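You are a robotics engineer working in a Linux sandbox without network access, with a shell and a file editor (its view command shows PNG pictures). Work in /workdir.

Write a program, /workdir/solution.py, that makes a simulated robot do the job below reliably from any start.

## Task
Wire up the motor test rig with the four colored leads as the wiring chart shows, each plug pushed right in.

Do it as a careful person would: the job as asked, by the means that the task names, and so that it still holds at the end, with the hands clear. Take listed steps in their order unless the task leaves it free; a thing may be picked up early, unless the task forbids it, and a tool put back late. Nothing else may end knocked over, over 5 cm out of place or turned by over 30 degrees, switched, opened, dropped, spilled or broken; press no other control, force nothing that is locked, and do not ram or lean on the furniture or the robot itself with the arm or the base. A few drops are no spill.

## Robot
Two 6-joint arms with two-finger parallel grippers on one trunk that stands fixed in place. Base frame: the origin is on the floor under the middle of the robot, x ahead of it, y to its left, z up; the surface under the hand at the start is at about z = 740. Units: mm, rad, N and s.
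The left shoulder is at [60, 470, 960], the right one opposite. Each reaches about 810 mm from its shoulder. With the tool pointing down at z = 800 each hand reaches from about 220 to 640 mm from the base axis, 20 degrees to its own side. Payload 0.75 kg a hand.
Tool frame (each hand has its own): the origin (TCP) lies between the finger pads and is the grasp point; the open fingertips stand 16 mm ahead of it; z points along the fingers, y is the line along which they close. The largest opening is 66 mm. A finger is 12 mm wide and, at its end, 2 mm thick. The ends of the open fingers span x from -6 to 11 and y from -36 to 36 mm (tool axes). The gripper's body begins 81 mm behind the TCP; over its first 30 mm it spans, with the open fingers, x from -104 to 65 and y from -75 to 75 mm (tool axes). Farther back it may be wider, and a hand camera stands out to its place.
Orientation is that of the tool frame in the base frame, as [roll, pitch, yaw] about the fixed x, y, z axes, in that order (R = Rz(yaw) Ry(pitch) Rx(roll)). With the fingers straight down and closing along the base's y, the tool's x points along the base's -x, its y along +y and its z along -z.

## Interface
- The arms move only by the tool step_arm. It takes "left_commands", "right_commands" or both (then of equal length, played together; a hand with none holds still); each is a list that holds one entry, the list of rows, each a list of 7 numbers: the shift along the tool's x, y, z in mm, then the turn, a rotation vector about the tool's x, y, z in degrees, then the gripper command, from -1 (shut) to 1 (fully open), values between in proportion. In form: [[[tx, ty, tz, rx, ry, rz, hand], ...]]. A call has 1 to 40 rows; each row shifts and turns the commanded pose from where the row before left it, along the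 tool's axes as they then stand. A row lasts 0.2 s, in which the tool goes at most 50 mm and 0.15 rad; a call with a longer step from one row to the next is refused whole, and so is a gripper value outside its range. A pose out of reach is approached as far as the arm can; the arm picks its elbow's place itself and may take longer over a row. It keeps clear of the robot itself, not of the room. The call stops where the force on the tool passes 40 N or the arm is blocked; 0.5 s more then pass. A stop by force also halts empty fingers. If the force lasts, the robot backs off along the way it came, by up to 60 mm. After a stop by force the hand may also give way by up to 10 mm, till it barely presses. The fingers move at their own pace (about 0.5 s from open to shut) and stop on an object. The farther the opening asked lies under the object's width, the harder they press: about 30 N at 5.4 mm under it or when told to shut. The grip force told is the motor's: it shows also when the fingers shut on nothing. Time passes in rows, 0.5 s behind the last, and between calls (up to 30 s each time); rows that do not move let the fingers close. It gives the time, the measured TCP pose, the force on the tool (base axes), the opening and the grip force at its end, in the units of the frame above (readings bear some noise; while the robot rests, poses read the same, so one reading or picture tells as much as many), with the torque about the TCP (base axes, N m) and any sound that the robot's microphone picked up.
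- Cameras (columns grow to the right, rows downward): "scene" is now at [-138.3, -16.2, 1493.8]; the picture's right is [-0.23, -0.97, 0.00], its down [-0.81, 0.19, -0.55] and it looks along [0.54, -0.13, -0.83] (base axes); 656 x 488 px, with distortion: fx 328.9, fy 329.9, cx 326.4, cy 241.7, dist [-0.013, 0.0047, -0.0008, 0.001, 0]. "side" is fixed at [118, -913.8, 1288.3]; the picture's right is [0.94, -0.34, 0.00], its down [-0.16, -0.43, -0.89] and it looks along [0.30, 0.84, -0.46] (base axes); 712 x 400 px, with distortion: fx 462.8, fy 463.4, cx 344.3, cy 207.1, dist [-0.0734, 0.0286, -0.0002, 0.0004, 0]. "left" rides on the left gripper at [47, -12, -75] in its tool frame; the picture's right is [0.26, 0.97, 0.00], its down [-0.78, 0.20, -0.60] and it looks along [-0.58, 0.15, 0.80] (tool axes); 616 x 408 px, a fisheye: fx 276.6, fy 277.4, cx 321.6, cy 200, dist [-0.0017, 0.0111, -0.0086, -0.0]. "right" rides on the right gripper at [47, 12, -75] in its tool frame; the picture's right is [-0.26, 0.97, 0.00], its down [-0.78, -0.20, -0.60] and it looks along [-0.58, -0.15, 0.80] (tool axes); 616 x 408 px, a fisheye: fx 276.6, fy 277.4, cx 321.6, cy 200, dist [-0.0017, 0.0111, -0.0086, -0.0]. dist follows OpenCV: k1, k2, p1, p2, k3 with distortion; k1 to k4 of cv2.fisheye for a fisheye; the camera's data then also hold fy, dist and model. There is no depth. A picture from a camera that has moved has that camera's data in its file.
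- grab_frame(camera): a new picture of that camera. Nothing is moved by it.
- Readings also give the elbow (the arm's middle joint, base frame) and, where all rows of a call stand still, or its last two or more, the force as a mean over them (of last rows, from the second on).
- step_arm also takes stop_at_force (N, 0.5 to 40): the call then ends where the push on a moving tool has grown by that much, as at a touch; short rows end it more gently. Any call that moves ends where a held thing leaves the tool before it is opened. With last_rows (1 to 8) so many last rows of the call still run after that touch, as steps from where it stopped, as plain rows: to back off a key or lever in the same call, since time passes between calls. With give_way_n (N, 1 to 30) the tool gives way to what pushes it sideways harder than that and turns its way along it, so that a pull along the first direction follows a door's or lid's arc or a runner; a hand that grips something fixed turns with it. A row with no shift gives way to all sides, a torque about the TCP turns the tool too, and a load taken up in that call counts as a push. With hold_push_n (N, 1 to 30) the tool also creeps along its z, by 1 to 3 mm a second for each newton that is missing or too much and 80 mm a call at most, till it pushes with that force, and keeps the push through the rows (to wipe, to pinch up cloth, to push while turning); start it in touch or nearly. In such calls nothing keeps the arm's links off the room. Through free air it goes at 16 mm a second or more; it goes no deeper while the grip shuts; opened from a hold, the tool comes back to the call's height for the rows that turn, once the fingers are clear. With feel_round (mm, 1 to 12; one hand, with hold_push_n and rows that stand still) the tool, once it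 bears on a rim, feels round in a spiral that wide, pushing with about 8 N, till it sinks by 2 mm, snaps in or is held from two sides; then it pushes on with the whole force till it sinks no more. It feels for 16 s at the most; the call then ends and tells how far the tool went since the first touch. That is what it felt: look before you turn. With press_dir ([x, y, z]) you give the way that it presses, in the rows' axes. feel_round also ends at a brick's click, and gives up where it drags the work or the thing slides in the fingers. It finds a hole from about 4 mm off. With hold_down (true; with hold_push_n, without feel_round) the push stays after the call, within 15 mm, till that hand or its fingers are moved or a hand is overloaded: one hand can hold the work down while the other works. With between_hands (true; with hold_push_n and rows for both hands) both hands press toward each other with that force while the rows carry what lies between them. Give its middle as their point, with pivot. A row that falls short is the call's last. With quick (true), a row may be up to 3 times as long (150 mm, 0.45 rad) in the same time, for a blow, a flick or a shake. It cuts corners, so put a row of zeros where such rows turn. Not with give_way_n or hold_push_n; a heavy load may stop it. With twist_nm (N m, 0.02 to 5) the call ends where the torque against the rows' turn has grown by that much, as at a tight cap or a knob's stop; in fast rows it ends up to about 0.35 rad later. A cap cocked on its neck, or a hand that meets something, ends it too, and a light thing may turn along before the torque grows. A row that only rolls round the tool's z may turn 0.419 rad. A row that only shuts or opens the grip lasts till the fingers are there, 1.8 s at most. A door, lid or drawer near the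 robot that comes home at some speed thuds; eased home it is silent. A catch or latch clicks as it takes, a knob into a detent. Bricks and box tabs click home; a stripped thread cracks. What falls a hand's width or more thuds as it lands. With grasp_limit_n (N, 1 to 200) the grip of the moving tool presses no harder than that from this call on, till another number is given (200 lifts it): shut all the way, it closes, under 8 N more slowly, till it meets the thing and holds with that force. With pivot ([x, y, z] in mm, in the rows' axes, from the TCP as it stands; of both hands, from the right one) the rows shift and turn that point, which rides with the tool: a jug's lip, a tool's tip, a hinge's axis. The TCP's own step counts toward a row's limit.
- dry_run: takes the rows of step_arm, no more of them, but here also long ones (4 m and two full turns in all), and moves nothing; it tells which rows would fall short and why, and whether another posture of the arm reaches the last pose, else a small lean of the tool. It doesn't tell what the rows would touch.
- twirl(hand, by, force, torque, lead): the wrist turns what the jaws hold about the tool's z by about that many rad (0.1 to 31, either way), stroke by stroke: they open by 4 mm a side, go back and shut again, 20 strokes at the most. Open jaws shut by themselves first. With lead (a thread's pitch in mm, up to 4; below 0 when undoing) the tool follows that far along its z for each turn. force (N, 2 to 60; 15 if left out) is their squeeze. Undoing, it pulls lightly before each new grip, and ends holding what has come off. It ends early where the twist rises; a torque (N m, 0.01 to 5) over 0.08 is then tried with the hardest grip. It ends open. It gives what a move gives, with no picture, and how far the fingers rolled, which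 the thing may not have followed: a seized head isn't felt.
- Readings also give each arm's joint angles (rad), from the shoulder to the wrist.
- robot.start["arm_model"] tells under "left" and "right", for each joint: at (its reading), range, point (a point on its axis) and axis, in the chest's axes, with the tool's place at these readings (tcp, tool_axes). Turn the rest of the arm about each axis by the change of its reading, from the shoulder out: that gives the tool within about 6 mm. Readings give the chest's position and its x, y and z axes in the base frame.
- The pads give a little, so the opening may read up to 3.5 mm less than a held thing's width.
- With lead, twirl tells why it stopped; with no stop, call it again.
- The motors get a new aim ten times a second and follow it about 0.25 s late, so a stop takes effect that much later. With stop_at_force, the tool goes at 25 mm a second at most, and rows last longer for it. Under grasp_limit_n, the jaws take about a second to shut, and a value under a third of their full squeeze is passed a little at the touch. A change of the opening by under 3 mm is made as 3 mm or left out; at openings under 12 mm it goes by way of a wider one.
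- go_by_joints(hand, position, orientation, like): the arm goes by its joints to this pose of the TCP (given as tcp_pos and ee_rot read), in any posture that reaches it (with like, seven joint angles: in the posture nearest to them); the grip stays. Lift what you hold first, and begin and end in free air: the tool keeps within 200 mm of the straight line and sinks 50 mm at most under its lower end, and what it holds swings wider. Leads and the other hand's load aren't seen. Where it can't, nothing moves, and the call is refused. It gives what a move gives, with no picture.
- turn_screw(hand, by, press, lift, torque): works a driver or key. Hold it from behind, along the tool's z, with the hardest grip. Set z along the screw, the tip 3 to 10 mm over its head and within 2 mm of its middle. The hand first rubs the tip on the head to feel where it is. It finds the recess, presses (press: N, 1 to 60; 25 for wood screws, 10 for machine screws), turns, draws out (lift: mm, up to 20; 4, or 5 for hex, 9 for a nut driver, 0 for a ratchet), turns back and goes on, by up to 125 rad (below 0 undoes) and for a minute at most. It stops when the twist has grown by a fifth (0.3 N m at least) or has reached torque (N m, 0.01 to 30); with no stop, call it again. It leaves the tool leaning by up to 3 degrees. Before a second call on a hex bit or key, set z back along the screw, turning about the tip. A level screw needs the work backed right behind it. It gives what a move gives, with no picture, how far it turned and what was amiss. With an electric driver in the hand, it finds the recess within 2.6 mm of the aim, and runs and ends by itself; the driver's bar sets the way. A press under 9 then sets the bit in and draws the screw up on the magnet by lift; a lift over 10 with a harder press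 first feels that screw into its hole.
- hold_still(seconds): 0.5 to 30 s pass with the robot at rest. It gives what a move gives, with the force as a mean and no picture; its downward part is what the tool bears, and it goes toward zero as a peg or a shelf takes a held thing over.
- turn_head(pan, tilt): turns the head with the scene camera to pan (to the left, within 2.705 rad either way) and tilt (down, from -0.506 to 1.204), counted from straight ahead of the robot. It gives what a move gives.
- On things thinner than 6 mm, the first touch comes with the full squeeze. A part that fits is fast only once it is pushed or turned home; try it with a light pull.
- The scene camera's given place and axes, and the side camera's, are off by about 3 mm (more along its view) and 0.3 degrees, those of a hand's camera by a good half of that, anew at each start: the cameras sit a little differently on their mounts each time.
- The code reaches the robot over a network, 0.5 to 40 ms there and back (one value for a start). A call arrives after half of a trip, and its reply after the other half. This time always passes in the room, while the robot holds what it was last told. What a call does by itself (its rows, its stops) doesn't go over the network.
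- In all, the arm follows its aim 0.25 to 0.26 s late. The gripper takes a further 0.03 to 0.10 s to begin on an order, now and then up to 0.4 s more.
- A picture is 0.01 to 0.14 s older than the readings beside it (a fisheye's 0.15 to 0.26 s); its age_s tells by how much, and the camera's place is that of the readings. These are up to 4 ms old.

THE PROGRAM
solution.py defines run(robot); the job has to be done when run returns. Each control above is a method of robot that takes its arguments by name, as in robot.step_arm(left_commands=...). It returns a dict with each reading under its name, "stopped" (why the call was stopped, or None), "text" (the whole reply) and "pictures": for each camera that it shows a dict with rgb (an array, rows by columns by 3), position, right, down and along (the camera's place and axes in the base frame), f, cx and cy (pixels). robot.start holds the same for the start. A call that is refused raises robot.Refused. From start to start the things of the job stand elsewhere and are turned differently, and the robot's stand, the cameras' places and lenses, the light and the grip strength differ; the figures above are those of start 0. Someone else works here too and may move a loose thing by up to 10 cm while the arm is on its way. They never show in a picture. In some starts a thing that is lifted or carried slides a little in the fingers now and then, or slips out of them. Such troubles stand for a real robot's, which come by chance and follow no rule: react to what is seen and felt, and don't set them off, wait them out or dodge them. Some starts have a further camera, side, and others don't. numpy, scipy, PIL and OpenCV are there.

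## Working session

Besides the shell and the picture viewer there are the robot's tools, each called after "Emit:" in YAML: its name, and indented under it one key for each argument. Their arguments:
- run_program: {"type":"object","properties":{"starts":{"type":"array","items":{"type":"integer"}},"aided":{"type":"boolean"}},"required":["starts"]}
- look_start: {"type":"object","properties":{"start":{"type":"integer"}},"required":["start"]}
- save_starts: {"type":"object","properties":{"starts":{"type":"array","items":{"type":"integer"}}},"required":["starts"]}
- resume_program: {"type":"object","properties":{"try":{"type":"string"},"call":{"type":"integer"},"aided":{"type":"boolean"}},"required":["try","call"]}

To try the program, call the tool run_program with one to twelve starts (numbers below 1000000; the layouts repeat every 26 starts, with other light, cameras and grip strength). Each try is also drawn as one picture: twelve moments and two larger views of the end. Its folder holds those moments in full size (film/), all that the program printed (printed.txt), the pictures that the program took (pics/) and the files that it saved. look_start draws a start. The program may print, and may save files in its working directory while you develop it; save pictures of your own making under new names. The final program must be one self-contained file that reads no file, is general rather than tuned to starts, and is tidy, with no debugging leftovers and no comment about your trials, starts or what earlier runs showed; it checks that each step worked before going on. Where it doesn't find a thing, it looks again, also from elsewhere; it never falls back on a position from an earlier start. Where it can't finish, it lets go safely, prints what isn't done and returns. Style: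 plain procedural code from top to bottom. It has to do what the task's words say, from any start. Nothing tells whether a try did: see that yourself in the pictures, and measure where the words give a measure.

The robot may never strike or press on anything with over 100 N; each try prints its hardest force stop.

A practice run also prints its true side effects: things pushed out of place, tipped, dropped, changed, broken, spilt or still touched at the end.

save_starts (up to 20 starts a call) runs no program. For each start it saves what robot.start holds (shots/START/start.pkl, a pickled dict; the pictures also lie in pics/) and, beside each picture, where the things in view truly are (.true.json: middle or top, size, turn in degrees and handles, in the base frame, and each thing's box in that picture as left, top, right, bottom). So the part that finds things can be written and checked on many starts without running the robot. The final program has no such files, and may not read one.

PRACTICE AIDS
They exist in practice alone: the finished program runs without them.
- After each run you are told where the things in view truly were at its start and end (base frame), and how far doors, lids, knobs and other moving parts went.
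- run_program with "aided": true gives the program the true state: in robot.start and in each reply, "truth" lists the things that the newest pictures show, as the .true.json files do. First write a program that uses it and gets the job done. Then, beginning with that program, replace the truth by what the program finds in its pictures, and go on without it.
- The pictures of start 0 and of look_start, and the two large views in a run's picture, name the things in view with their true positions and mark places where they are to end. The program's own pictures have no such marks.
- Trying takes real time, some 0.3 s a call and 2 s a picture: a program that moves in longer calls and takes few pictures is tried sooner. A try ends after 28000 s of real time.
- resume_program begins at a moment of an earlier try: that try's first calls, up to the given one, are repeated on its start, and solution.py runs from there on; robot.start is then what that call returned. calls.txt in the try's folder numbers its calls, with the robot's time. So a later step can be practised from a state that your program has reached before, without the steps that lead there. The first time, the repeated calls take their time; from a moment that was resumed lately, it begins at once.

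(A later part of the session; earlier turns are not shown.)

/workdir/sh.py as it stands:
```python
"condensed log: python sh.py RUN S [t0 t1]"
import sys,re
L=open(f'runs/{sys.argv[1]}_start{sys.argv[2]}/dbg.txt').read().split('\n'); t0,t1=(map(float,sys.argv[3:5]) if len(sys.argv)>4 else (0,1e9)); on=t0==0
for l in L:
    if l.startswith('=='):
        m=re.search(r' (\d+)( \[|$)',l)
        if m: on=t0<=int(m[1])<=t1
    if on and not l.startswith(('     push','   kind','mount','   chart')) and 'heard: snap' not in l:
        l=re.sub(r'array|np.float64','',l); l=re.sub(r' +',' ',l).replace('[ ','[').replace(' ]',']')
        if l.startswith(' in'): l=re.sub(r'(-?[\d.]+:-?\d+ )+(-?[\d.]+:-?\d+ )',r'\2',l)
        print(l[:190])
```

View /workdir/runs/035_start0/film.png

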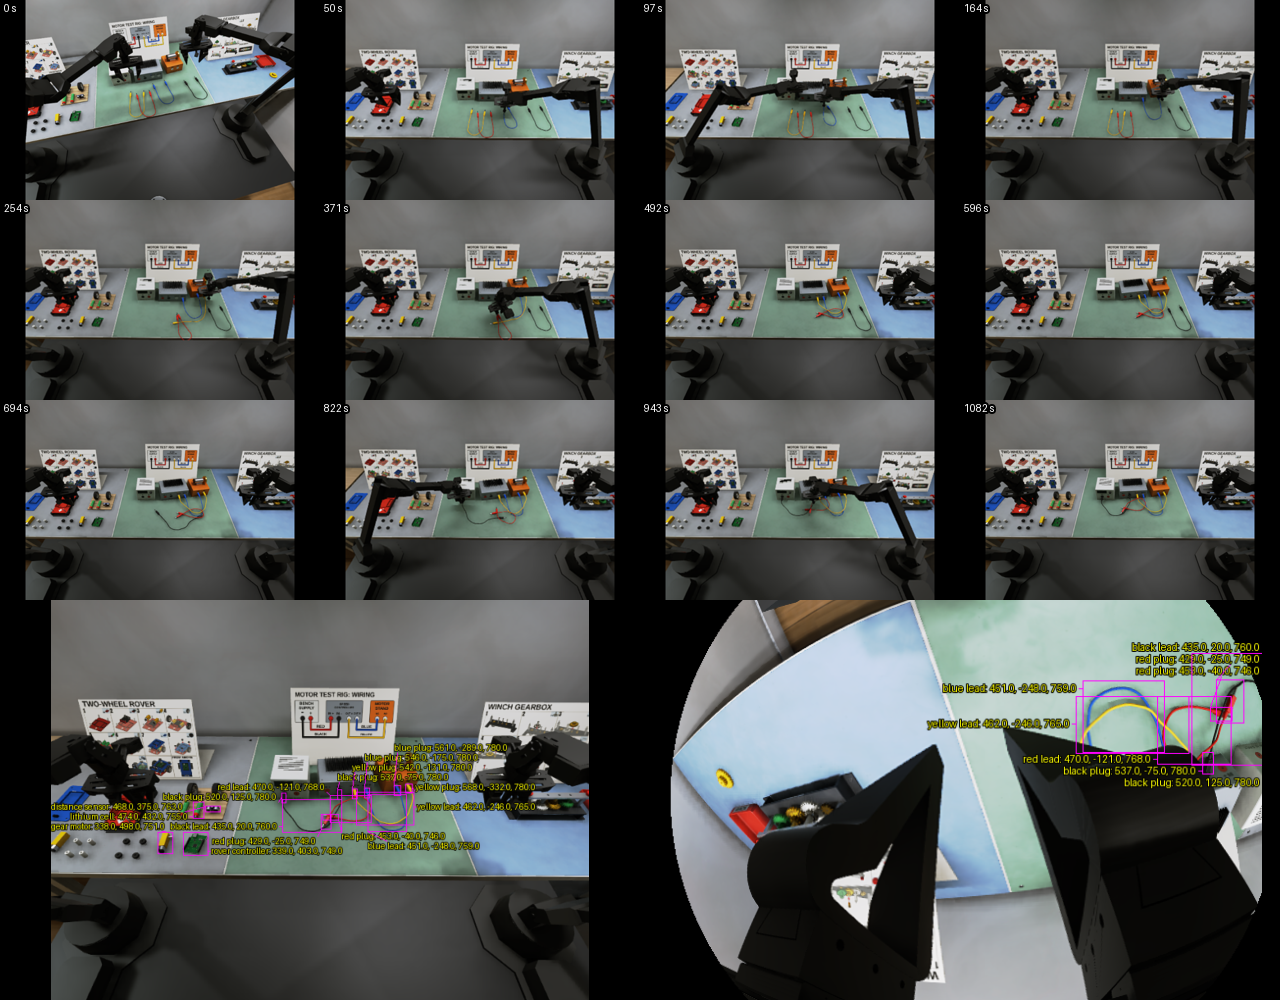

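```bash
cd /workdir && python sh.py 035 1 90 330 | grep -v "table\|down"; echo ......;  python sh.py 035 1 1000 2000 | grep -v "table"; echo =========3; python sh.py 035 3 90 620
```

```text
== red 120 [(([408., -38.]), 20, 1.15)]
 plan right [408. -38. 745.5] 20 tilt 0.62 False + 0.3 3.2
 grip 9.9 33.5 [-1. 0.2 -0.9] [-3.5 -0.4 0.1] [-0.2 -1.3 5.5]
 box + [-2.3 -7.1 -6.1] [1.8 1.9 -3.3] 0.85
 socket moved [5.7 -9.4 -1.8] 1.0 tip [-27.2 0.5 37.2] 0.68 0.9 at [-76.6 21.2 -1.8]
 socket moved [1.6 3.3 2.5] 0.79 tip [-27.2 0.5 37.2] 0.75 0.7 at [-24. -2.6 -4.2]
 socket moved [0.1 1.5 0.4] 0.9 tip [-27.2 0.5 37.2] 0.73 1.0 at [-7.8 -0.9 0.1]
 in [0. 0.3] [-3.9 -0.1 -0.4] 1.5:-9 [1.5 1.8 0.5] T [5.8 1.5 -0.4] y0 p3 box[519 104]-1
 socket moved [-0.6 0. -0.3] 1.0 tip [-27.2 0.5 37.2] 0.75 1.7 at [-9.1 2. -1.3]
 in [0. 0.9] [-2.3 2. 1.9] 2.1:-5 [2.1 2.3 0.1] T [5.8 1.5 0.1] y0 p4 box[519 104]-1
 socket moved [0.4 -0.4 0.2] 0.96 tip [-27.2 0.5 37.2] 0.72 1.9 at [-8. -0.6 -4.6]
 in [0. -0.3] [-3.2 -0.6 -3.1] -2.1:-5 [-2.1 2.5 -1.2] T [1.7 2. -0.4] y1 p5 box[519 104]-1
 socket moved [-0.6 -3.7 -2.2] 1.0 tip [-28.5 0.3 36.7] 0.76 1.0 at [-66. 14.8 1.2]
 socket moved [-0.2 3.2 2.1] 1.0 tip [-28.5 0.3 36.7] 0.75 0.3 at [-21.6 -0.1 -0.5]
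 socket moved [0.4 0.9 0.6] 0.89 tip [-28.5 0.3 36.7] 0.75 0.3 at [-6.9 -1.7 -0.6]
 in [0. 0.3] [-2.2 -1. 0.] 2.1:-5 [2.1 1.7 0.3] T [4.8 0.5 0.] y0 p2 box[519 104]-1
 socket moved [-0.2 0.1 -0.3] 1.0 tip [-28.5 0.3 36.7] 0.7 0.3 at [-6.1 2.3 -0.9]
 in [0.8 0.5] [-3.6 -0.7 -1.5] -0.8:-6 [-0.8 1.7 -0.4] T [1.8 1.5 -0.4] y0 p3 box[519 104]-1
 socket moved [0.2 -0.4 -0.1] 0.92 tip [-28.5 0.3 36.7] 0.73 0.2 at [-10.3 -1.2 -1.1]
 in [-0.8 0.5] [-3.9 -2.1 -3.3] -2.3:-8 [-2.3 -0.2 -2.5] T [0.8 -0. -3.4] y1 p3 box[519 104]-1
 socket moved [-0.7 -4. -2.5] 1.0 tip [-28.6 0.4 36.6] 0.7 0.3 at [-68. 17.6 4.5]
 socket moved [0.8 3.2 2.1] 1.0 tip [-28.6 0.4 36.6] 0.68 0.2 at [-22. -0.8 -2.]
 socket moved [-0. 1. 0.5] 0.99 tip [-28.6 0.4 36.6] 0.76 0.2 at [-7.6 0.9 1.2]
 in [0. 1.5] [-4. -0.4 1.5] -0.3:-6 [-0.3 1.5 0.7] T [2.8 1. 0.6] y1 p3 box[519 104]-1
 socket moved [0.1 0.3 -0.] 0.99 tip [-28.6 0.4 36.6] 0.74 0.3 at [-7.4 -1. -1.2]
 in [0. -0.9] [-2.8 2.9 2.] -2.5:-6 [-2.5 3.9 -4.8] T [0.8 4. -5.4] y1 p3 box[519 104]-1
RESULT not in True
 path right -0.13 -0.07 240 0.4
== red 295 [(([410., -32.]), 10, 1.14)]
 plan right [410. -32. 745.5] 10 tilt 0.62 False + 0.3 3.2
 grip 9.9 33.2 [-1.4 -1.2 -0.4] [-5.2 -1.9 0.6] [-0.4 0.1 4.7]
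 box + [-2.6 -7.4 -6.1] [1.7 1.8 -3.3] 0.89
 socket moved [5.9 -9. -1.7] 1.0 tip [-34. -1.2 43.1] 0.67 9.8 at [-67.7 22.5 -2.1]
 socket moved [1.3 2.6 1.8] 1.0 tip [-34. -1.2 43.1] 0.69 0.9 at [-24.3 2.7 -1.9]
 socket moved [0.1 1.3 0.8] 0.96 tip [-34. -1.2 43.1] 0.75 1.2 at [-7.3 -1.2 -0.3]
 in [0. 0.3] [-4.2 0.3 0.2] 2.6:-5 [2.6 1.4 -0.2] T [1.8 1.5 0.] y0 p0 box[519 104]-1
 box + [-0.5 -10.6 -5.9] [1.6 1.6 -2.7] 0.91
 check + gap 1.5 1.0
RESULT in +
......
== yellow 1035 [(([274., -132.]), 100, 1.17)]
 plan right [274. -132. 745.5] 100 tilt 0.45 False OUT A 0 3.6
 down [0.7 -0.2 -0.2] -2.0 [-5.8 -11.6 13.5] 3.0
 grip 9.9 32.3 [0.6 0.5 -0.2] [-0.1 0.1 0.8] [-3.2 -3.9 2.5]
 box OUT A [-3.1 -11. -4.1] [1.6 1.1 -1.9] 0.43
 box OUT A [-4.3 -11.2 0.] [2.2 0.1 -1.3] 0.43
RESULT not in True
 down [0.3 0.6 0.2] -3.0 [-2.9 -6.2 9.] 2.7
== yellow 1090 [(([276., -128.]), 90, 1.21)]
 plan right [276. -128. 745.5] 90 tilt 0.45 False OUT A 0 4.3
 down [0.8 -0.1 0.9] -2.0 [-5.2 -9.5 13.7] 2.9
 grip 9.9 33.1 [1. 0.3 0.1] [0. -0.8 1.1] [0.2 0.2 -0.4]
 box OUT A [-5.7 -11. -0.6] [2.6 1.3 -1.8] 0.57
 socket moved [9.6 -10.1 -4.6] 0.96 tip [-29.8 -0. 30.6] 0.85 1.7 at [-81.1 22.3 0.7]
 socket moved [2.1 4.9 0.9] 0.94 tip [-30. 0.1 29.5] 0.92 2.2 at [-22.9 -1. 0.9]
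 socket moved [-1.4 1.2 0.5] 0.9 tip [-30. 0.1 29.5] 0.91 0.1 at [-6.8 -1.7 -0.7]
 in [0. 0.3] [-3.8 1. 1.] -3.7:-6 [-3.7 1.2 1.] T [0.9 -1.1 -1.5] y3 p-1 box[534 -88]-4
 socket moved [-3.5 0.5 1.1] 1.0 tip [-30. 0.1 29.5] 0.91 0.2 at [-4.6 -2.4 -0.6]
 in [0. 0.9] [-3.2 1.2 1.2] 0.8:-11 [0.8 1.8 0.5] T [2.8 -0.5 -0.5] y2 p-1 box[534 -88]-4
 socket moved [2.3 -0.7 -1.1] 0.97 tip [-30. 0.1 29.5] 0.88 0.4 at [-10.9 -1.7 -0.6]
 in [0. -0.3] [-3.5 0.4 -0.4] -3.0:-6 [-3. 2.6 -3.] T [0.7 0.4 -5.5] y2 p-1 box[534 -88]-4
 socket moved [-0.9 -4.4 -0.7] 0.91 tip [-30.3 0.2 30.] 0.89 0.2 at [-68.3 16.8 -0.6]
 socket moved [-1.2 4. 1.7] 1.0 tip [-30.3 0.2 30.] 0.92 0.2 at [-20.5 -0.8 -1.7]
 socket moved [1. 0.6 -0.5] 0.86 tip [-30.3 0.2 30.] 0.96 0.7 at [-8.8 -0.3 0.6]
 in [0. 0.3] [-2. -0.3 -1.8] -1.3:-10 [-1.3 2.2 -0.1] T [1.8 -0. -1.5] y1 p-1 box[534 -88]-4
 socket moved [-1.1 0.3 0.4] 0.94 tip [-30.3 0.2 30.] 0.93 0.9 at [-7. -1.2 -0.9]
 in [0.8 0.5] [-1.8 1.9 -1.4] -0.8:-6 [-0.8 0.6 -0.9] T [0.8 -1.1 -1.5] y1 p-1 box[534 -88]-4
 socket moved [-0.7 0.2 0.3] 0.82 tip [-30.3 0.2 30.] 0.95 0.6 at [-8.7 -0.3 0.2]
 in [-0.8 0.5] [-0.9 0.1 2.4] -0.3:-6 [-0.3 -2. -1.] T [-0. -3.7 -2.] y0 p-2 box[534 -88]-4
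 socket moved [0.5 -4.9 -1.6] 1.0 tip [-30.8 0.1 30.1] 0.89 0.0 at [-68.6 18.3 4.5]
 socket moved [-0. 4. 1.3] 0.91 tip [-30.8 0.1 30.1] 0.93 0.5 at [-21.8 -2. -0.1]
 socket moved [-1.1 1.2 0.8] 0.89 tip [-30.8 0.1 30.1] 0.95 0.9 at [-7.1 -1. -0.1]
 in [0. 1.5] [-5. 0.4 1.1] 6.1:-5 [6.1 2. 0.4] T [5.7 -0.3 -0.] y-2 p-2 box[534 -88]-4
 box OUT A [7.4 -17.1 -4.6] [1.1 -0.4 -2.6] 0.85
 check OUT A gap 5.0 1.0
RESULT doubt OUT A
 box controller [479.9 -84.3 740.] -1 0.74
== inspect ('controller', 'OUT A') 1258
 box OUT A [-6.7 -10.1 0.2] [2.8 0.8 -1.1] 0.49
 box OUT A [-5.4 -10.9 1.1] [2.1 0.4 -1.8] 0.46
 box OUT A [-4.1 -10.2 -4.] [0.9 -0.1 -4.5] 0.81
 check OUT A gap 5.2 1.0
 again [2. -1.8 1.9] 0.84
 box OUT A [5.9 -16.1 -3.7] [0.9 -0.5 -2.2] 0.79
 check OUT A gap 5.1 1.0
RESULT doubt OUT A
 box controller [488. -89. 740.] 1 0.76
== inspect ('controller', 'OUT A') 1306
 box OUT A [-3.7 -10.7 -6.6] [0.8 1.4 -1.6] 0.32
 box OUT A [-4.5 -10.5 -1.2] [3.5 2.3 -0.6] 0.43
 box OUT A [-13.5 -6.5 3.3] [-1.2 -1.7 0.4] 0.27
 box OUT A [-4.9 -10.3 -5.4] [0.7 -1. 1.] 0.26
== yellow 1323 [(([470., -124.]), 10, 0.74)]
RESULT no approach
== yellow 1325 [(([470., -124.]), 10, 0.73)]
RESULT no approach
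== yellow 1326 [(([470., -124.]), 10, 0.72)]
RESULT no approach
Not done: controller OUT A

=========3
== blue 123 [(([418., -46.]), 0, 1.15)]
 plan right [418. -46. 745.5] 0 tilt 0.45 False M1 0 0.5
 table blue ['[424.9 -58.9 745.1] -4 m1.97 s0.83', '[429.5 -58.7 745.9] 179 m1.41 s0.56', '[428.3 -47.9 747.9] 130 m0.78 s0.41']
 table blue ['[426.1 -56.3 745.1] -3 m1.62 s0.57', '[428.1 -56. 745.1] 179 m1.31 s0.56', '[433.9 -43.5 745.8] 137 m0.77 s0.42']
 table blue ['[425.5 -55. 746.] 174 m1.18 s0.41']
RESULT not taken
== blue 139 [(([418., -46.]), 0, 1.14)]
 plan right [418. -46. 745.5] 0 tilt 0.45 False M1 0 0.5
 table blue ['[424.2 -58.5 745.8] -4 m1.97 s0.82', '[430.5 -58.7 744.6] 179 m1.39 s0.54', '[429.1 -46.9 749.5] 134 m0.80 s0.43']
 table blue ['[429.4 -56.9 744.2] -2 m1.57 s0.48', '[430. -56.7 744.8] 177 m1.23 s0.43']
 table blue []
RESULT not taken
== red 155 [(([434., 4.]), 10, 1.13), (([428., 96.]), 10, 1.1)]
 plan left [434. 4. 745.5] 10 tilt 0.45 False IN+ 0 1.9
 table red ['[433. -18.8 752.6] 9 m2.23 s1.00', '[439.5 -17.7 749.6] -169 m1.54 s0.61', '[437.1 75.5 748.2] 4 m1.71 s0.79', '[441.2 76.2 748.] -173 m1.17 s0.56']
 table red ['[430.2 -17.8 751.1] 9 m2.27 s0.94', '[435. -16.8 751.] -171 m1.52 s0.49']
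 table red ['[427. -17.7 751.1] 9 m2.10 s0.74']
 down [0.5 -1.9 -4.4] -9.5 [1.2 -4.4 9.4] 1.2
 grip 9.8 32.5 [-0.3 -1.9 0.9] [1.4 0.7 1.9] [-5.8 10.9 2.4]
 box IN+ [4.3 -19.2 6.8] [0.5 -1.1 -1.8] 0.81
 socket moved [-7.3 -7.9 -0.7] 1.0 tip [-31.1 0.1 30.4] 0.8 2.3 at [-64.4 -4.4 -0.4]
 socket moved [0.3 4.1 -0.5] 1.0 tip [-31.1 0.3 29.2] 0.91 2.1 at [-21.6 -7.4 2.2]
 socket moved [0.5 2. -0.8] 0.97 tip [-31.1 0.3 29.2] 0.89 0.6 at [-8.2 -3.5 2.9]
 in [0. 0.3] [-2.4 -1. 0.8] 1.4:-6 [1.4 0.8 -1.7] T [1.2 0.6 -1.] y0 p-2 box[563 3]1
 socket moved [-0.9 -0.3 0.1] 1.0 tip [-31.1 0.3 29.2] 0.91 0.5 at [-7.2 0.2 -1.6]
 in [0. 0.9] [-4.9 0.5 0.1] -0.3:-8 [-0.3 -1.5 -1.3] T [-0.8 -1.8 -1.] y-1 p-2 box[563 3]1
 socket moved [-0.3 0.2 0.2] 1.0 tip [-31.1 0.3 29.2] 0.93 0.9 at [-8.2 0.6 -3.5]
 in [0. -0.3] [-3. 0.6 -0.3] 2.7:-7 [2.7 0.8 -1.5] T [1.2 0.6 -1.] y0 p-2 box[563 3]1
 down [-0.1 0.7 6.7] 3.5 [0.4 0.7 1.6] -1.9
 hold 1.8 68 [-2.9 -0.7 -1.4] [9.9 5.9 24.8] 0.75
 box IN+ [6. -17.9 5.9] [0.6 -0.6 -2.6] 0.76
 check IN+ gap 2.2 1.0
RESULT in IN+
== red 293 [(([426., 96.]), -10, 1.13)]
 plan left [426. 96. 745.5] -10 tilt 0.62 False + 0 1.9
 table red ['[416.2 68.2 749.3] -11 m2.20 s1.00', '[424. 66.6 747.5] 171 m1.42 s0.53', '[494.4 24.7 743.1] -8 m1.05 s0.47']
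 plan left [416.2 68.2 745.5] -11 tilt 0.62 False + 0 1.9
 table red ['[417.4 67.9 750.6] -11 m2.29 s0.97', '[426.1 66.7 748.1] 171 m1.49 s0.48', '[459. 36.7 749.4] -171 m0.77 s0.48']
 table red ['[414.4 71.2 748.8] -10 m2.19 s0.87', '[420.7 70.3 749.7] 172 m1.49 s0.46']
 table red ['[412.6 72.1 747.9] -11 m2.08 s0.76', '[418.7 71.5 746.4] 167 m1.44 s0.41']
 down [-0.1 -1.2 -2.8] -9.5 [-8.4 10.6 11.6] 2.6
 grip 9.8 33.8 [0.5 0.2 0.5] [2.3 1.3 1.5] [-3.4 5. 3.2]
 box + [-0.9 -23.1 5.7] [-0.1 -2.8 -3.2] 0.81
 socket moved [-9.3 -8.4 -4.6] 1.0 tip [-28. 0.6 36.1] 0.75 1.7 at [-61. -4.1 5.7]
 socket moved [1. 3.7 1.1] 1.0 tip [-28. 0.6 36.1] 0.73 0.1 at [-21.9 -7.5 -0.9]
 socket moved [0.1 1.1 -0.1] 1.0 tip [-28. 0.6 36.1] 0.75 0.2 at [-8.3 -0. -1.1]
 in [0. 0.3] [-2.1 -0.5 0.7] -0.4:-6 [-0.4 -2.9 0.6] T [-0.1 -4.3 -0.5] y0 p1 box[569 198]5
 socket moved [0.4 0.2 0.3] 1.0 tip [-28. 0.6 36.1] 0.75 0.4 at [-7. -0.4 0.]
 in [0. 0.9] [-1.6 0.5 2.7] 5.1:-10 [5.1 1.4 0.2] T [6.3 0.7 -0.5] y1 p1 box[569 198]5
 box + [-1.1 -22.9 6.] [-0.1 -2.9 -3.4] 0.9
 check + gap 1.1 1.0
RESULT in +
== blue 386 [(([432., -66.]), -30, 1.13)]
 plan right [432. -66. 745.5] -30 tilt 0.45 False M1 0 1.0
 table blue ['[440.4 -77.3 749.] -29 m2.03 s0.95', '[447. -81.2 745.2] 154 m1.28 s0.49', '[449.4 -72.9 749.2] 115 m0.82 s0.40']
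 table blue ['[437.9 -73.8 748.5] -29 m2.18 s0.97', '[442.3 -75.7 749.4] 154 m1.42 s0.50']
 table blue ['[436.6 -71.8 749.] -29 m2.17 s0.86']
 down [2.6 0.9 -0.6] -7.0 [-2.8 -6.4 9.3] 3.7
 grip 11.0 33.0 [1.3 0.7 0.6] [-1.6 0. 1.6] [1.7 2.4 5.7]
 box M1 [13.4 -7.6 2.4] [-1.1 -2.1 -0.7] 0.69
 socket moved [-0.3 3.8 3.3] 1.0 tip [-28.3 -0.5 29.7] 0.79 4.9 at [-74.2 5.7 -6.6]
 socket moved [-0.9 0.2 -2.4] 0.82 tip [-28.3 -0.5 29.7] 0.87 1.0 at [-27.2 2. 1.5]
 socket moved [-2. 0.5 0.5] 0.9 tip [-28.3 -0.5 29.7] 0.87 1.0 at [-13.6 2.2 -1.9]
 in [0. 0.3] [-12.1 3.3 -1.7] -10.9:-5 [-10.9 4.5 -2.5] T [-21.7 61.7 0.5] y48 p1 box[544 -236]-26
 socket moved [-0.2 -0.3 -0.1] 0.89 tip [-28.3 -0.5 29.7] 0.8 1.1 at [-13.2 3.2 1.2]
 in [0. 0.9] [-11.2 2.5 -0.4] -10.0:-5 [-10. 3.8 -1.4] T [-21.2 60.8 0.5] y48 p1 box[544 -236]-26
 socket moved [0.1 -0.1 0.2] 0.86 tip [-28.3 -0.5 29.7] 0.87 1.4 at [-13.6 1.7 0.5]
 in [0. -0.3] [-11.9 2.8 -2.8] -9.4:-6 [-9.4 4.4 -3.9] T [-20.7 61.6 0.] y49 p2 box[544 -236]-26
 socket moved [1.6 -0.5 2.2] 1.0 tip [-28. -0.4 29.8] 0.79 0.3 at [-67.5 11.3 -6.1]
 socket moved [1.3 0.1 -2.8] 0.81 tip [-28. -0.4 29.8] 0.85 0.2 at [-26.8 2.3 0.5]
 socket moved [-1.8 0.3 -0.] 0.85 tip [-28. -0.4 29.8] 0.86 1.0 at [-19.4 2.3 -3.9]
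 in [0. 0.3] [-15.4 4.3 -3.6] -12.8:-5 [-12.8 4.5 -4.2] T [-19.2 66.2 -0.5] y52 p-1 box[545 -237]-26
 socket moved [-0.4 0.6 0.3] 0.82 tip [-28. -0.4 29.8] 0.92 1.8 at [-14.3 1.8 -0.9]
 in [0.8 0.5] [-13.2 4.1 -1.6] -10.3:-5 [-10.3 5. -2.] T [-19. 65.6 -0.] y53 p-2 box[545 -237]-27
 socket moved [0.2 0.1 -0.1] 0.8 tip [-28. -0.4 29.8] 0.84 1.9 at [-13.1 2.8 -0.5]
 in [-0.8 0.5] [-11.2 2. -0.1] -9.2:-5 [-9.2 3. -1.8] T [-6.7 1.9 -2.5] y1 p1 box[545 -237]-27
 socket moved [4.8 -1.9 1.4] 0.84 tip [-28.1 -0.7 29.9] 0.69 0.8 at [-63.9 12.4 2.3]
 socket moved [-3.8 1.5 -1.2] 0.81 tip [-28.1 -0.7 29.9] 0.73 1.4 at [-19.9 0.6 2.8]
 socket moved [-0.8 0.2 -0.] 0.82 tip [-27.8 -0.6 28.8] 0.69 2.1 at [-12.1 0.7 1.6]
 in [0. 1.5] [-7. 1.5 -0.3] -5.4:-5 [-5.4 2.2 -2.] T [-3.1 1. -3.] y0 p0 box[545 -237]-27
 socket moved [0.2 -0.3 -0.4] 0.82 tip [-27.8 -0.6 28.8] 0.75 0.9 at [-10. 0.6 -1.7]
 in [0. -0.9] [-7.6 2.6 -1.8] -5.3:-5 [-5.3 2.6 -3.] T [-2.2 1.9 -4.] y1 p0 box[545 -237]-27
RESULT not in True
 ! right 547 ['stopped in row 2 (right hand): the force on the tool passed its limit at 45 N (the readings are from after the stop); the commanded pose is now the measured one']
 box controller [471. -7.9 740.] 5 0.86
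== black 554 [(([374., -212.]), -30, 1.15), (([326., -288.]), -30, 1.12)]
 plan right [374. -212. 745.5] -30 tilt 0.4 False - (([310. , 0. , 745.5]), 30) 4.5
 table black ['[380. -221.1 750.8] -33 m2.20 s0.99', '[381.6 -221.7 752.2] 149 m1.52 s0.61', '[324.7 -286.4 755.] -32 m1.13 s0.44', '[325.7 -292.7 746.9] 151 m0.87 s0.48']
 table black ['[378.7 -218.5 749.3] -32 m2.18 s0.91', '[380.8 -219.3 751.] 149 m1.51 s0.54']
 table black ['[378. -217.3 748.7] -32 m2.15 s0.88']
 down [0.7 0.2 -1.8] -4.5 [-1.2 -0.9 11.8] 2.2
 grip 9.8 33.0 [-0.6 0.6 -0.2] [-0.9 0.1 0.8] [-0.4 -1.2 1.2]
RESULT relay
 down [1.3 1.4 -0.8] -3.0 [-4.2 -9.4 9.] 1.9
== black 605 [(([308., 10.]), 40, 1.15), (([324., -284.]), -50, 1.14)]
 plan left [308. 10. 745.5] 40 tilt 0.45 False - 0 0.9
 table black ['[313.5 -12. 749.1] 43 m2.09 s1.00', '[315.5 -10.1 748.9] -139 m1.40 s0.61']
 table black ['[310.2 -11.7 748.8] 43 m2.21 s1.00', '[313.1 -9.2 749.2] -140 m1.44 s0.53']
 table black ['[307.9 -10.5 747.3] 42 m2.15 s0.92', '[311.9 -7. 747.2] -139 m1.40 s0.48']
 down [-0.2 -2.7 -2.4] -9.5 [-3.7 9.1 5.9] 1.7
 grip 10.0 32.6 [-0.5 -0.2 -0.] [0.3 3.3 1.] [-3.8 9.7 2.9]
 box - [3.4 -17.9 6.] [0.7 -3. -2.3] 0.77
 socket moved [-10.5 -11.2 -2.5] 1.0 tip [-31.6 -0.3 29.8] 0.75 2.2 at [-62. -1.7 1.7]
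 socket moved [1.9 4.6 0.8] 1.0 tip [-31.6 -0.3 29.8] 0.8 0.2 at [-23.6 -7.1 -1.9]
 socket moved [-2.1 0.9 0.7] 1.0 tip [-31.6 -0.3 29.8] 0.78 0.2 at [-6. -3.7 0.3]
 in [0. 0.3] [-4.7 0.2 0.1] 2.8:-9 [2.8 1. -0.1] T [3. 0.7 0.5] y2 p1 box[569 198]5
 box - [12.8 -15.1 6.4] [0.8 -2.4 -3.] 0.72
 check - gap 4.7 0.8
RESULT doubt -
 box supply [518.9 202.2 740.] 3 0.77
```

```bash
cd /workdir && cat lv.py pick.py | head -90; python lv.py runs/035_start3 | awk 'NR>=8 && NR<=70' | cut -c1-90
```

```text
"log viewer: python lv.py RUN idx,idx.. [zoom]  (re-runs the vision of each logged look and draws it)"
import sys,glob,builtins
exec(''.join(open('/workdir/src/'+f).read() for f in('a_base.py','b_arm.py','c_see.py','d_job.py')))
from mont import mont
MOUNTS=pickle.load(open('/workdir/mounts.pkl','rb'))
def load(run):
    L=pickle.load(open(f'/workdir/runs/{run}/log.pkl','rb'))[1]; s=int(run.split('start')[1])
    for e in L:
        if 'mount' not in e: e['mount']=MOUNTS.get((s,e['camera']))
    return L
def view_of(e): return make_view(SimpleNamespace(reply=e['reply'],arms={e['camera']:SimpleNamespace(camera=e['mount'])}),e['camera'],e['picture'])
def redo(e):
    v=view_of(e); t=e['tag']; o=None
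    if t[0] in('hover','near'): o=plug_on_table(v,t[1],t[2],50 if t[0]=='hover' else 20)
    if t[0]=='held': o=plug_in_hand(v,t[1],t[2])
    if t[0]=='box': o=box_from_hand(v,t[1][0],*t[2])
    if t[0] in('socket','home'): h=plug_in_hand(v,t[1],t[5]); tcp,T=v['tool']; o=h,socket_from_hand(v,t[2],t[3],t[4],(tcp+T@h[0][0],T@h[0][1]),t[6] if len(t)>6 else 6)
    if t[0]=='again': o=socket_from_hand(v,t[2],t[3],t[4],t[5],8)
    if t[0]=='check':
        p,Q,s=box_from_hand(v,t[2][0],*t[3]); o=gap_at_socket(v,t[1],p+Q@socket_offset(t[2]),Q)
    return v,o
def draw(v,k,crop=None,dots=True):
    g=min(2.2,190/np.percentile(v['image'],85)); im=cv2.resize(np.clip(v['image']*g,0,255).astype(np.uint8),None,fx=k,fy=k,interpolation=cv2.INTER_CUBIC)
    if dots:
      for c in cv2.findContours((v['clear']>.5).astype(np.uint8),cv2.RETR_LIST,cv2.CHAIN_APPROX_SIMPLE)[0]: cv2.polylines(im,[((c+.5)*k).astype(np.int32)],True,(0,200,255),1)
      for d in v.get('dbg',[]):
        for u,w,r in zip(d['u'],d['w0'],d['r']): cv2.circle(im,(int(round((u[0]+.5)*k-.5)),int(round((u[1]+.5)*k-.5))),1 if k>=2 else 0,(0,255,0) if w>.3 and abs(r)<1 else (255,0,255),-1)
    if crop: im=im[int(crop[1]*k):int(crop[3]*k),int(crop[0]*k):int(crop[2]*k)]
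    return np.ascontiguousarray(im)
if __name__=='__main__':
    L=load(sys.argv[1])
    if len(sys.argv)==2: print(' '.join(f"{i}:{e['tag'][0]}" for i,e in enumerate(L))); sys.exit()
    mode=sys.argv[3] if len(sys.argv)>3 else 'f'; ims=[]
    for i in eval('list(np.r_['+sys.argv[2]+'])'):
        e=L[i]; v,o=redo(e); x=305 if e['camera']=='left' else 325
        if mode[0]=='f': im=draw(v,1,None,mode[-1]!='n')
        elif mode[0]=='s': im=draw(v,2,(130,190,530,400),mode[-1]!='n')
        elif mode[0]=='m': im=draw(v,2,(200,20,440,260),mode[-1]!='n')
        else: im=draw(v,3,(x-50,70,x+50,240),mode[-1]!='n')
        sh=' %.2f %.2f'%(o[0][1],o[1][2]) if e['tag'][0] in('socket','home') else ' %.2f'%o[-1] if e['tag'][0] in('held','box','check') else ''
        cv2.putText(im,f"{i} {e['tag'][0]}"+sh,(3,14),0,.5,(255,255,0),1); ims.append(im)
    mont(ims,'/workdir/v/a.png',min(len(ims),dict(f=3,m=4,z=6,s=2)[mode[0]]))
from lv import *
from aim import true_error
ims=[]; mode=sys.argv[1]
for a in sys.argv[3:]:
    s,i=a.split('/'); e=load(f'{sys.argv[2]}_start{s}')[int(i)]
    v,o=redo(e); print(a,e['tag'][:3] if e['tag'][0]!='box' else e['tag'][:2], true_error(e) if e['tag'][0]=='socket' else '')
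    im=draw(v,2,(200,60,440,330),mode[-1]!='n') if mode[0]=='m' else draw(v,1,None,mode[-1]!='n'); cv2.putText(im,a,(3,14),0,.5,(255,255,0),1); ims.append(im)
mont(ims,'/workdir/v/a.png',4 if mode[0]=='m' else 3)Traceback (most recent call last):
  File "/workdir/lv.py", line 31, in <module>
    L=load(sys.argv[1])
  File "/workdir/lv.py", line 7, in load
    L=pickle.load(open(f'/workdir/runs/{run}/log.pkl','rb'))[1]; s=int(run.split('start')[1])
                  ~~~~^^^^^^^^^^^^^^^^^^^^^^^^^^^^^^^^^^^^^
FileNotFoundError: [Errno 2] No such file or directory: '/workdir/runs/runs/035_start3/log.pkl'
```

```bash
cd /workdir && python lv.py 035_start3; python lv.py 035_start1 | tr ' ' '\n' | tail -45 | tr '\n' ' '; du -sh runs; df -h . | tail -1
```

```text
0:survey 1:hover 2:near 3:near 4:box 5:socket 6:socket 7:socket 8:check 9:survey 10:hover 11:near 12:near 13:survey 14:hover 15:near 16:near 17:survey 18:hover 19:near 20:near 21:box 22:socket 23:socket 24:socket 25:socket 26:socket 27:check 28:survey 29:hover 30:hover 31:near 32:near 33:box 34:socket 35:socket 36:socket 37:socket 38:check 39:survey 40:hover 41:near 42:near 43:box 44:socket 45:socket 46:socket 47:socket 48:socket 49:socket 50:socket 51:socket 52:socket 53:socket 54:socket 55:socket 56:socket 57:socket 58:survey 59:hover 60:near 61:near 62:survey 63:hover 64:near 65:near 66:box 67:socket 68:socket 69:socket 70:check 71:survey 72:check 73:again 74:check 75:survey 76:check 77:again 78:check 79:survey 80:check 81:survey 82:survey 83:hover 84:near 85:near 86:survey 87:hover 88:near 89:near 90:survey 91:hover 92:near 93:near 94:box 95:socket 96:socket 97:socket 98:check
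92:socket 93:socket 94:socket 95:socket 96:socket 97:check 98:survey 99:hover 100:near 101:near 102:box 103:box 104:survey 105:hover 106:near 107:near 108:box 109:socket 110:socket 111:socket 112:socket 113:socket 114:socket 115:socket 116:socket 117:socket 118:socket 119:socket 120:socket 121:socket 122:check 123:survey 124:box 125:box 126:check 127:again 128:check 129:survey 130:box 131:box 132:box 133:box 134:survey 135:survey 136:survey 4.4G	runs
/dev/vda        252G  6.7G   75G   9% /
```

```bash
cd /workdir && python pick.py f 035 3/12 3/16 3/43 3/46 3/50 3/58 1/102 1/124 1/130 2>&1 | grep -v "^   " | cut -c1-100
```

```text
3/12 ('near', 'blue', namespace(p=array([426.1, -56.3, 745.1]), heading=np.float64(-0.05242939641836
3/16 ('near', 'blue', namespace(p=array([429.4, -56.9, 744.2]), heading=np.float64(-0.03571762730447
3/43 ('box', ('motor', 'M1')) 
3/46 ('socket', 'blue', ('motor', 'M1')) (array([-21.3,  61.4,  -0.5]), 47.0, 1)
3/50 ('socket', 'blue', ('motor', 'M1')) (array([-21.1,   1. ,  -1. ]), -1.0, 2)
3/58 ('survey', {'supply': (array([509.6, 197.7, 740. ]), array([[ 1. , -0.1,  0. ],
1/102 ('box', ('controller', 'OUT A')) 
1/124 ('box', ('controller', 'OUT A')) 
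1/130 ('box', ('controller', 'OUT A')) 
```

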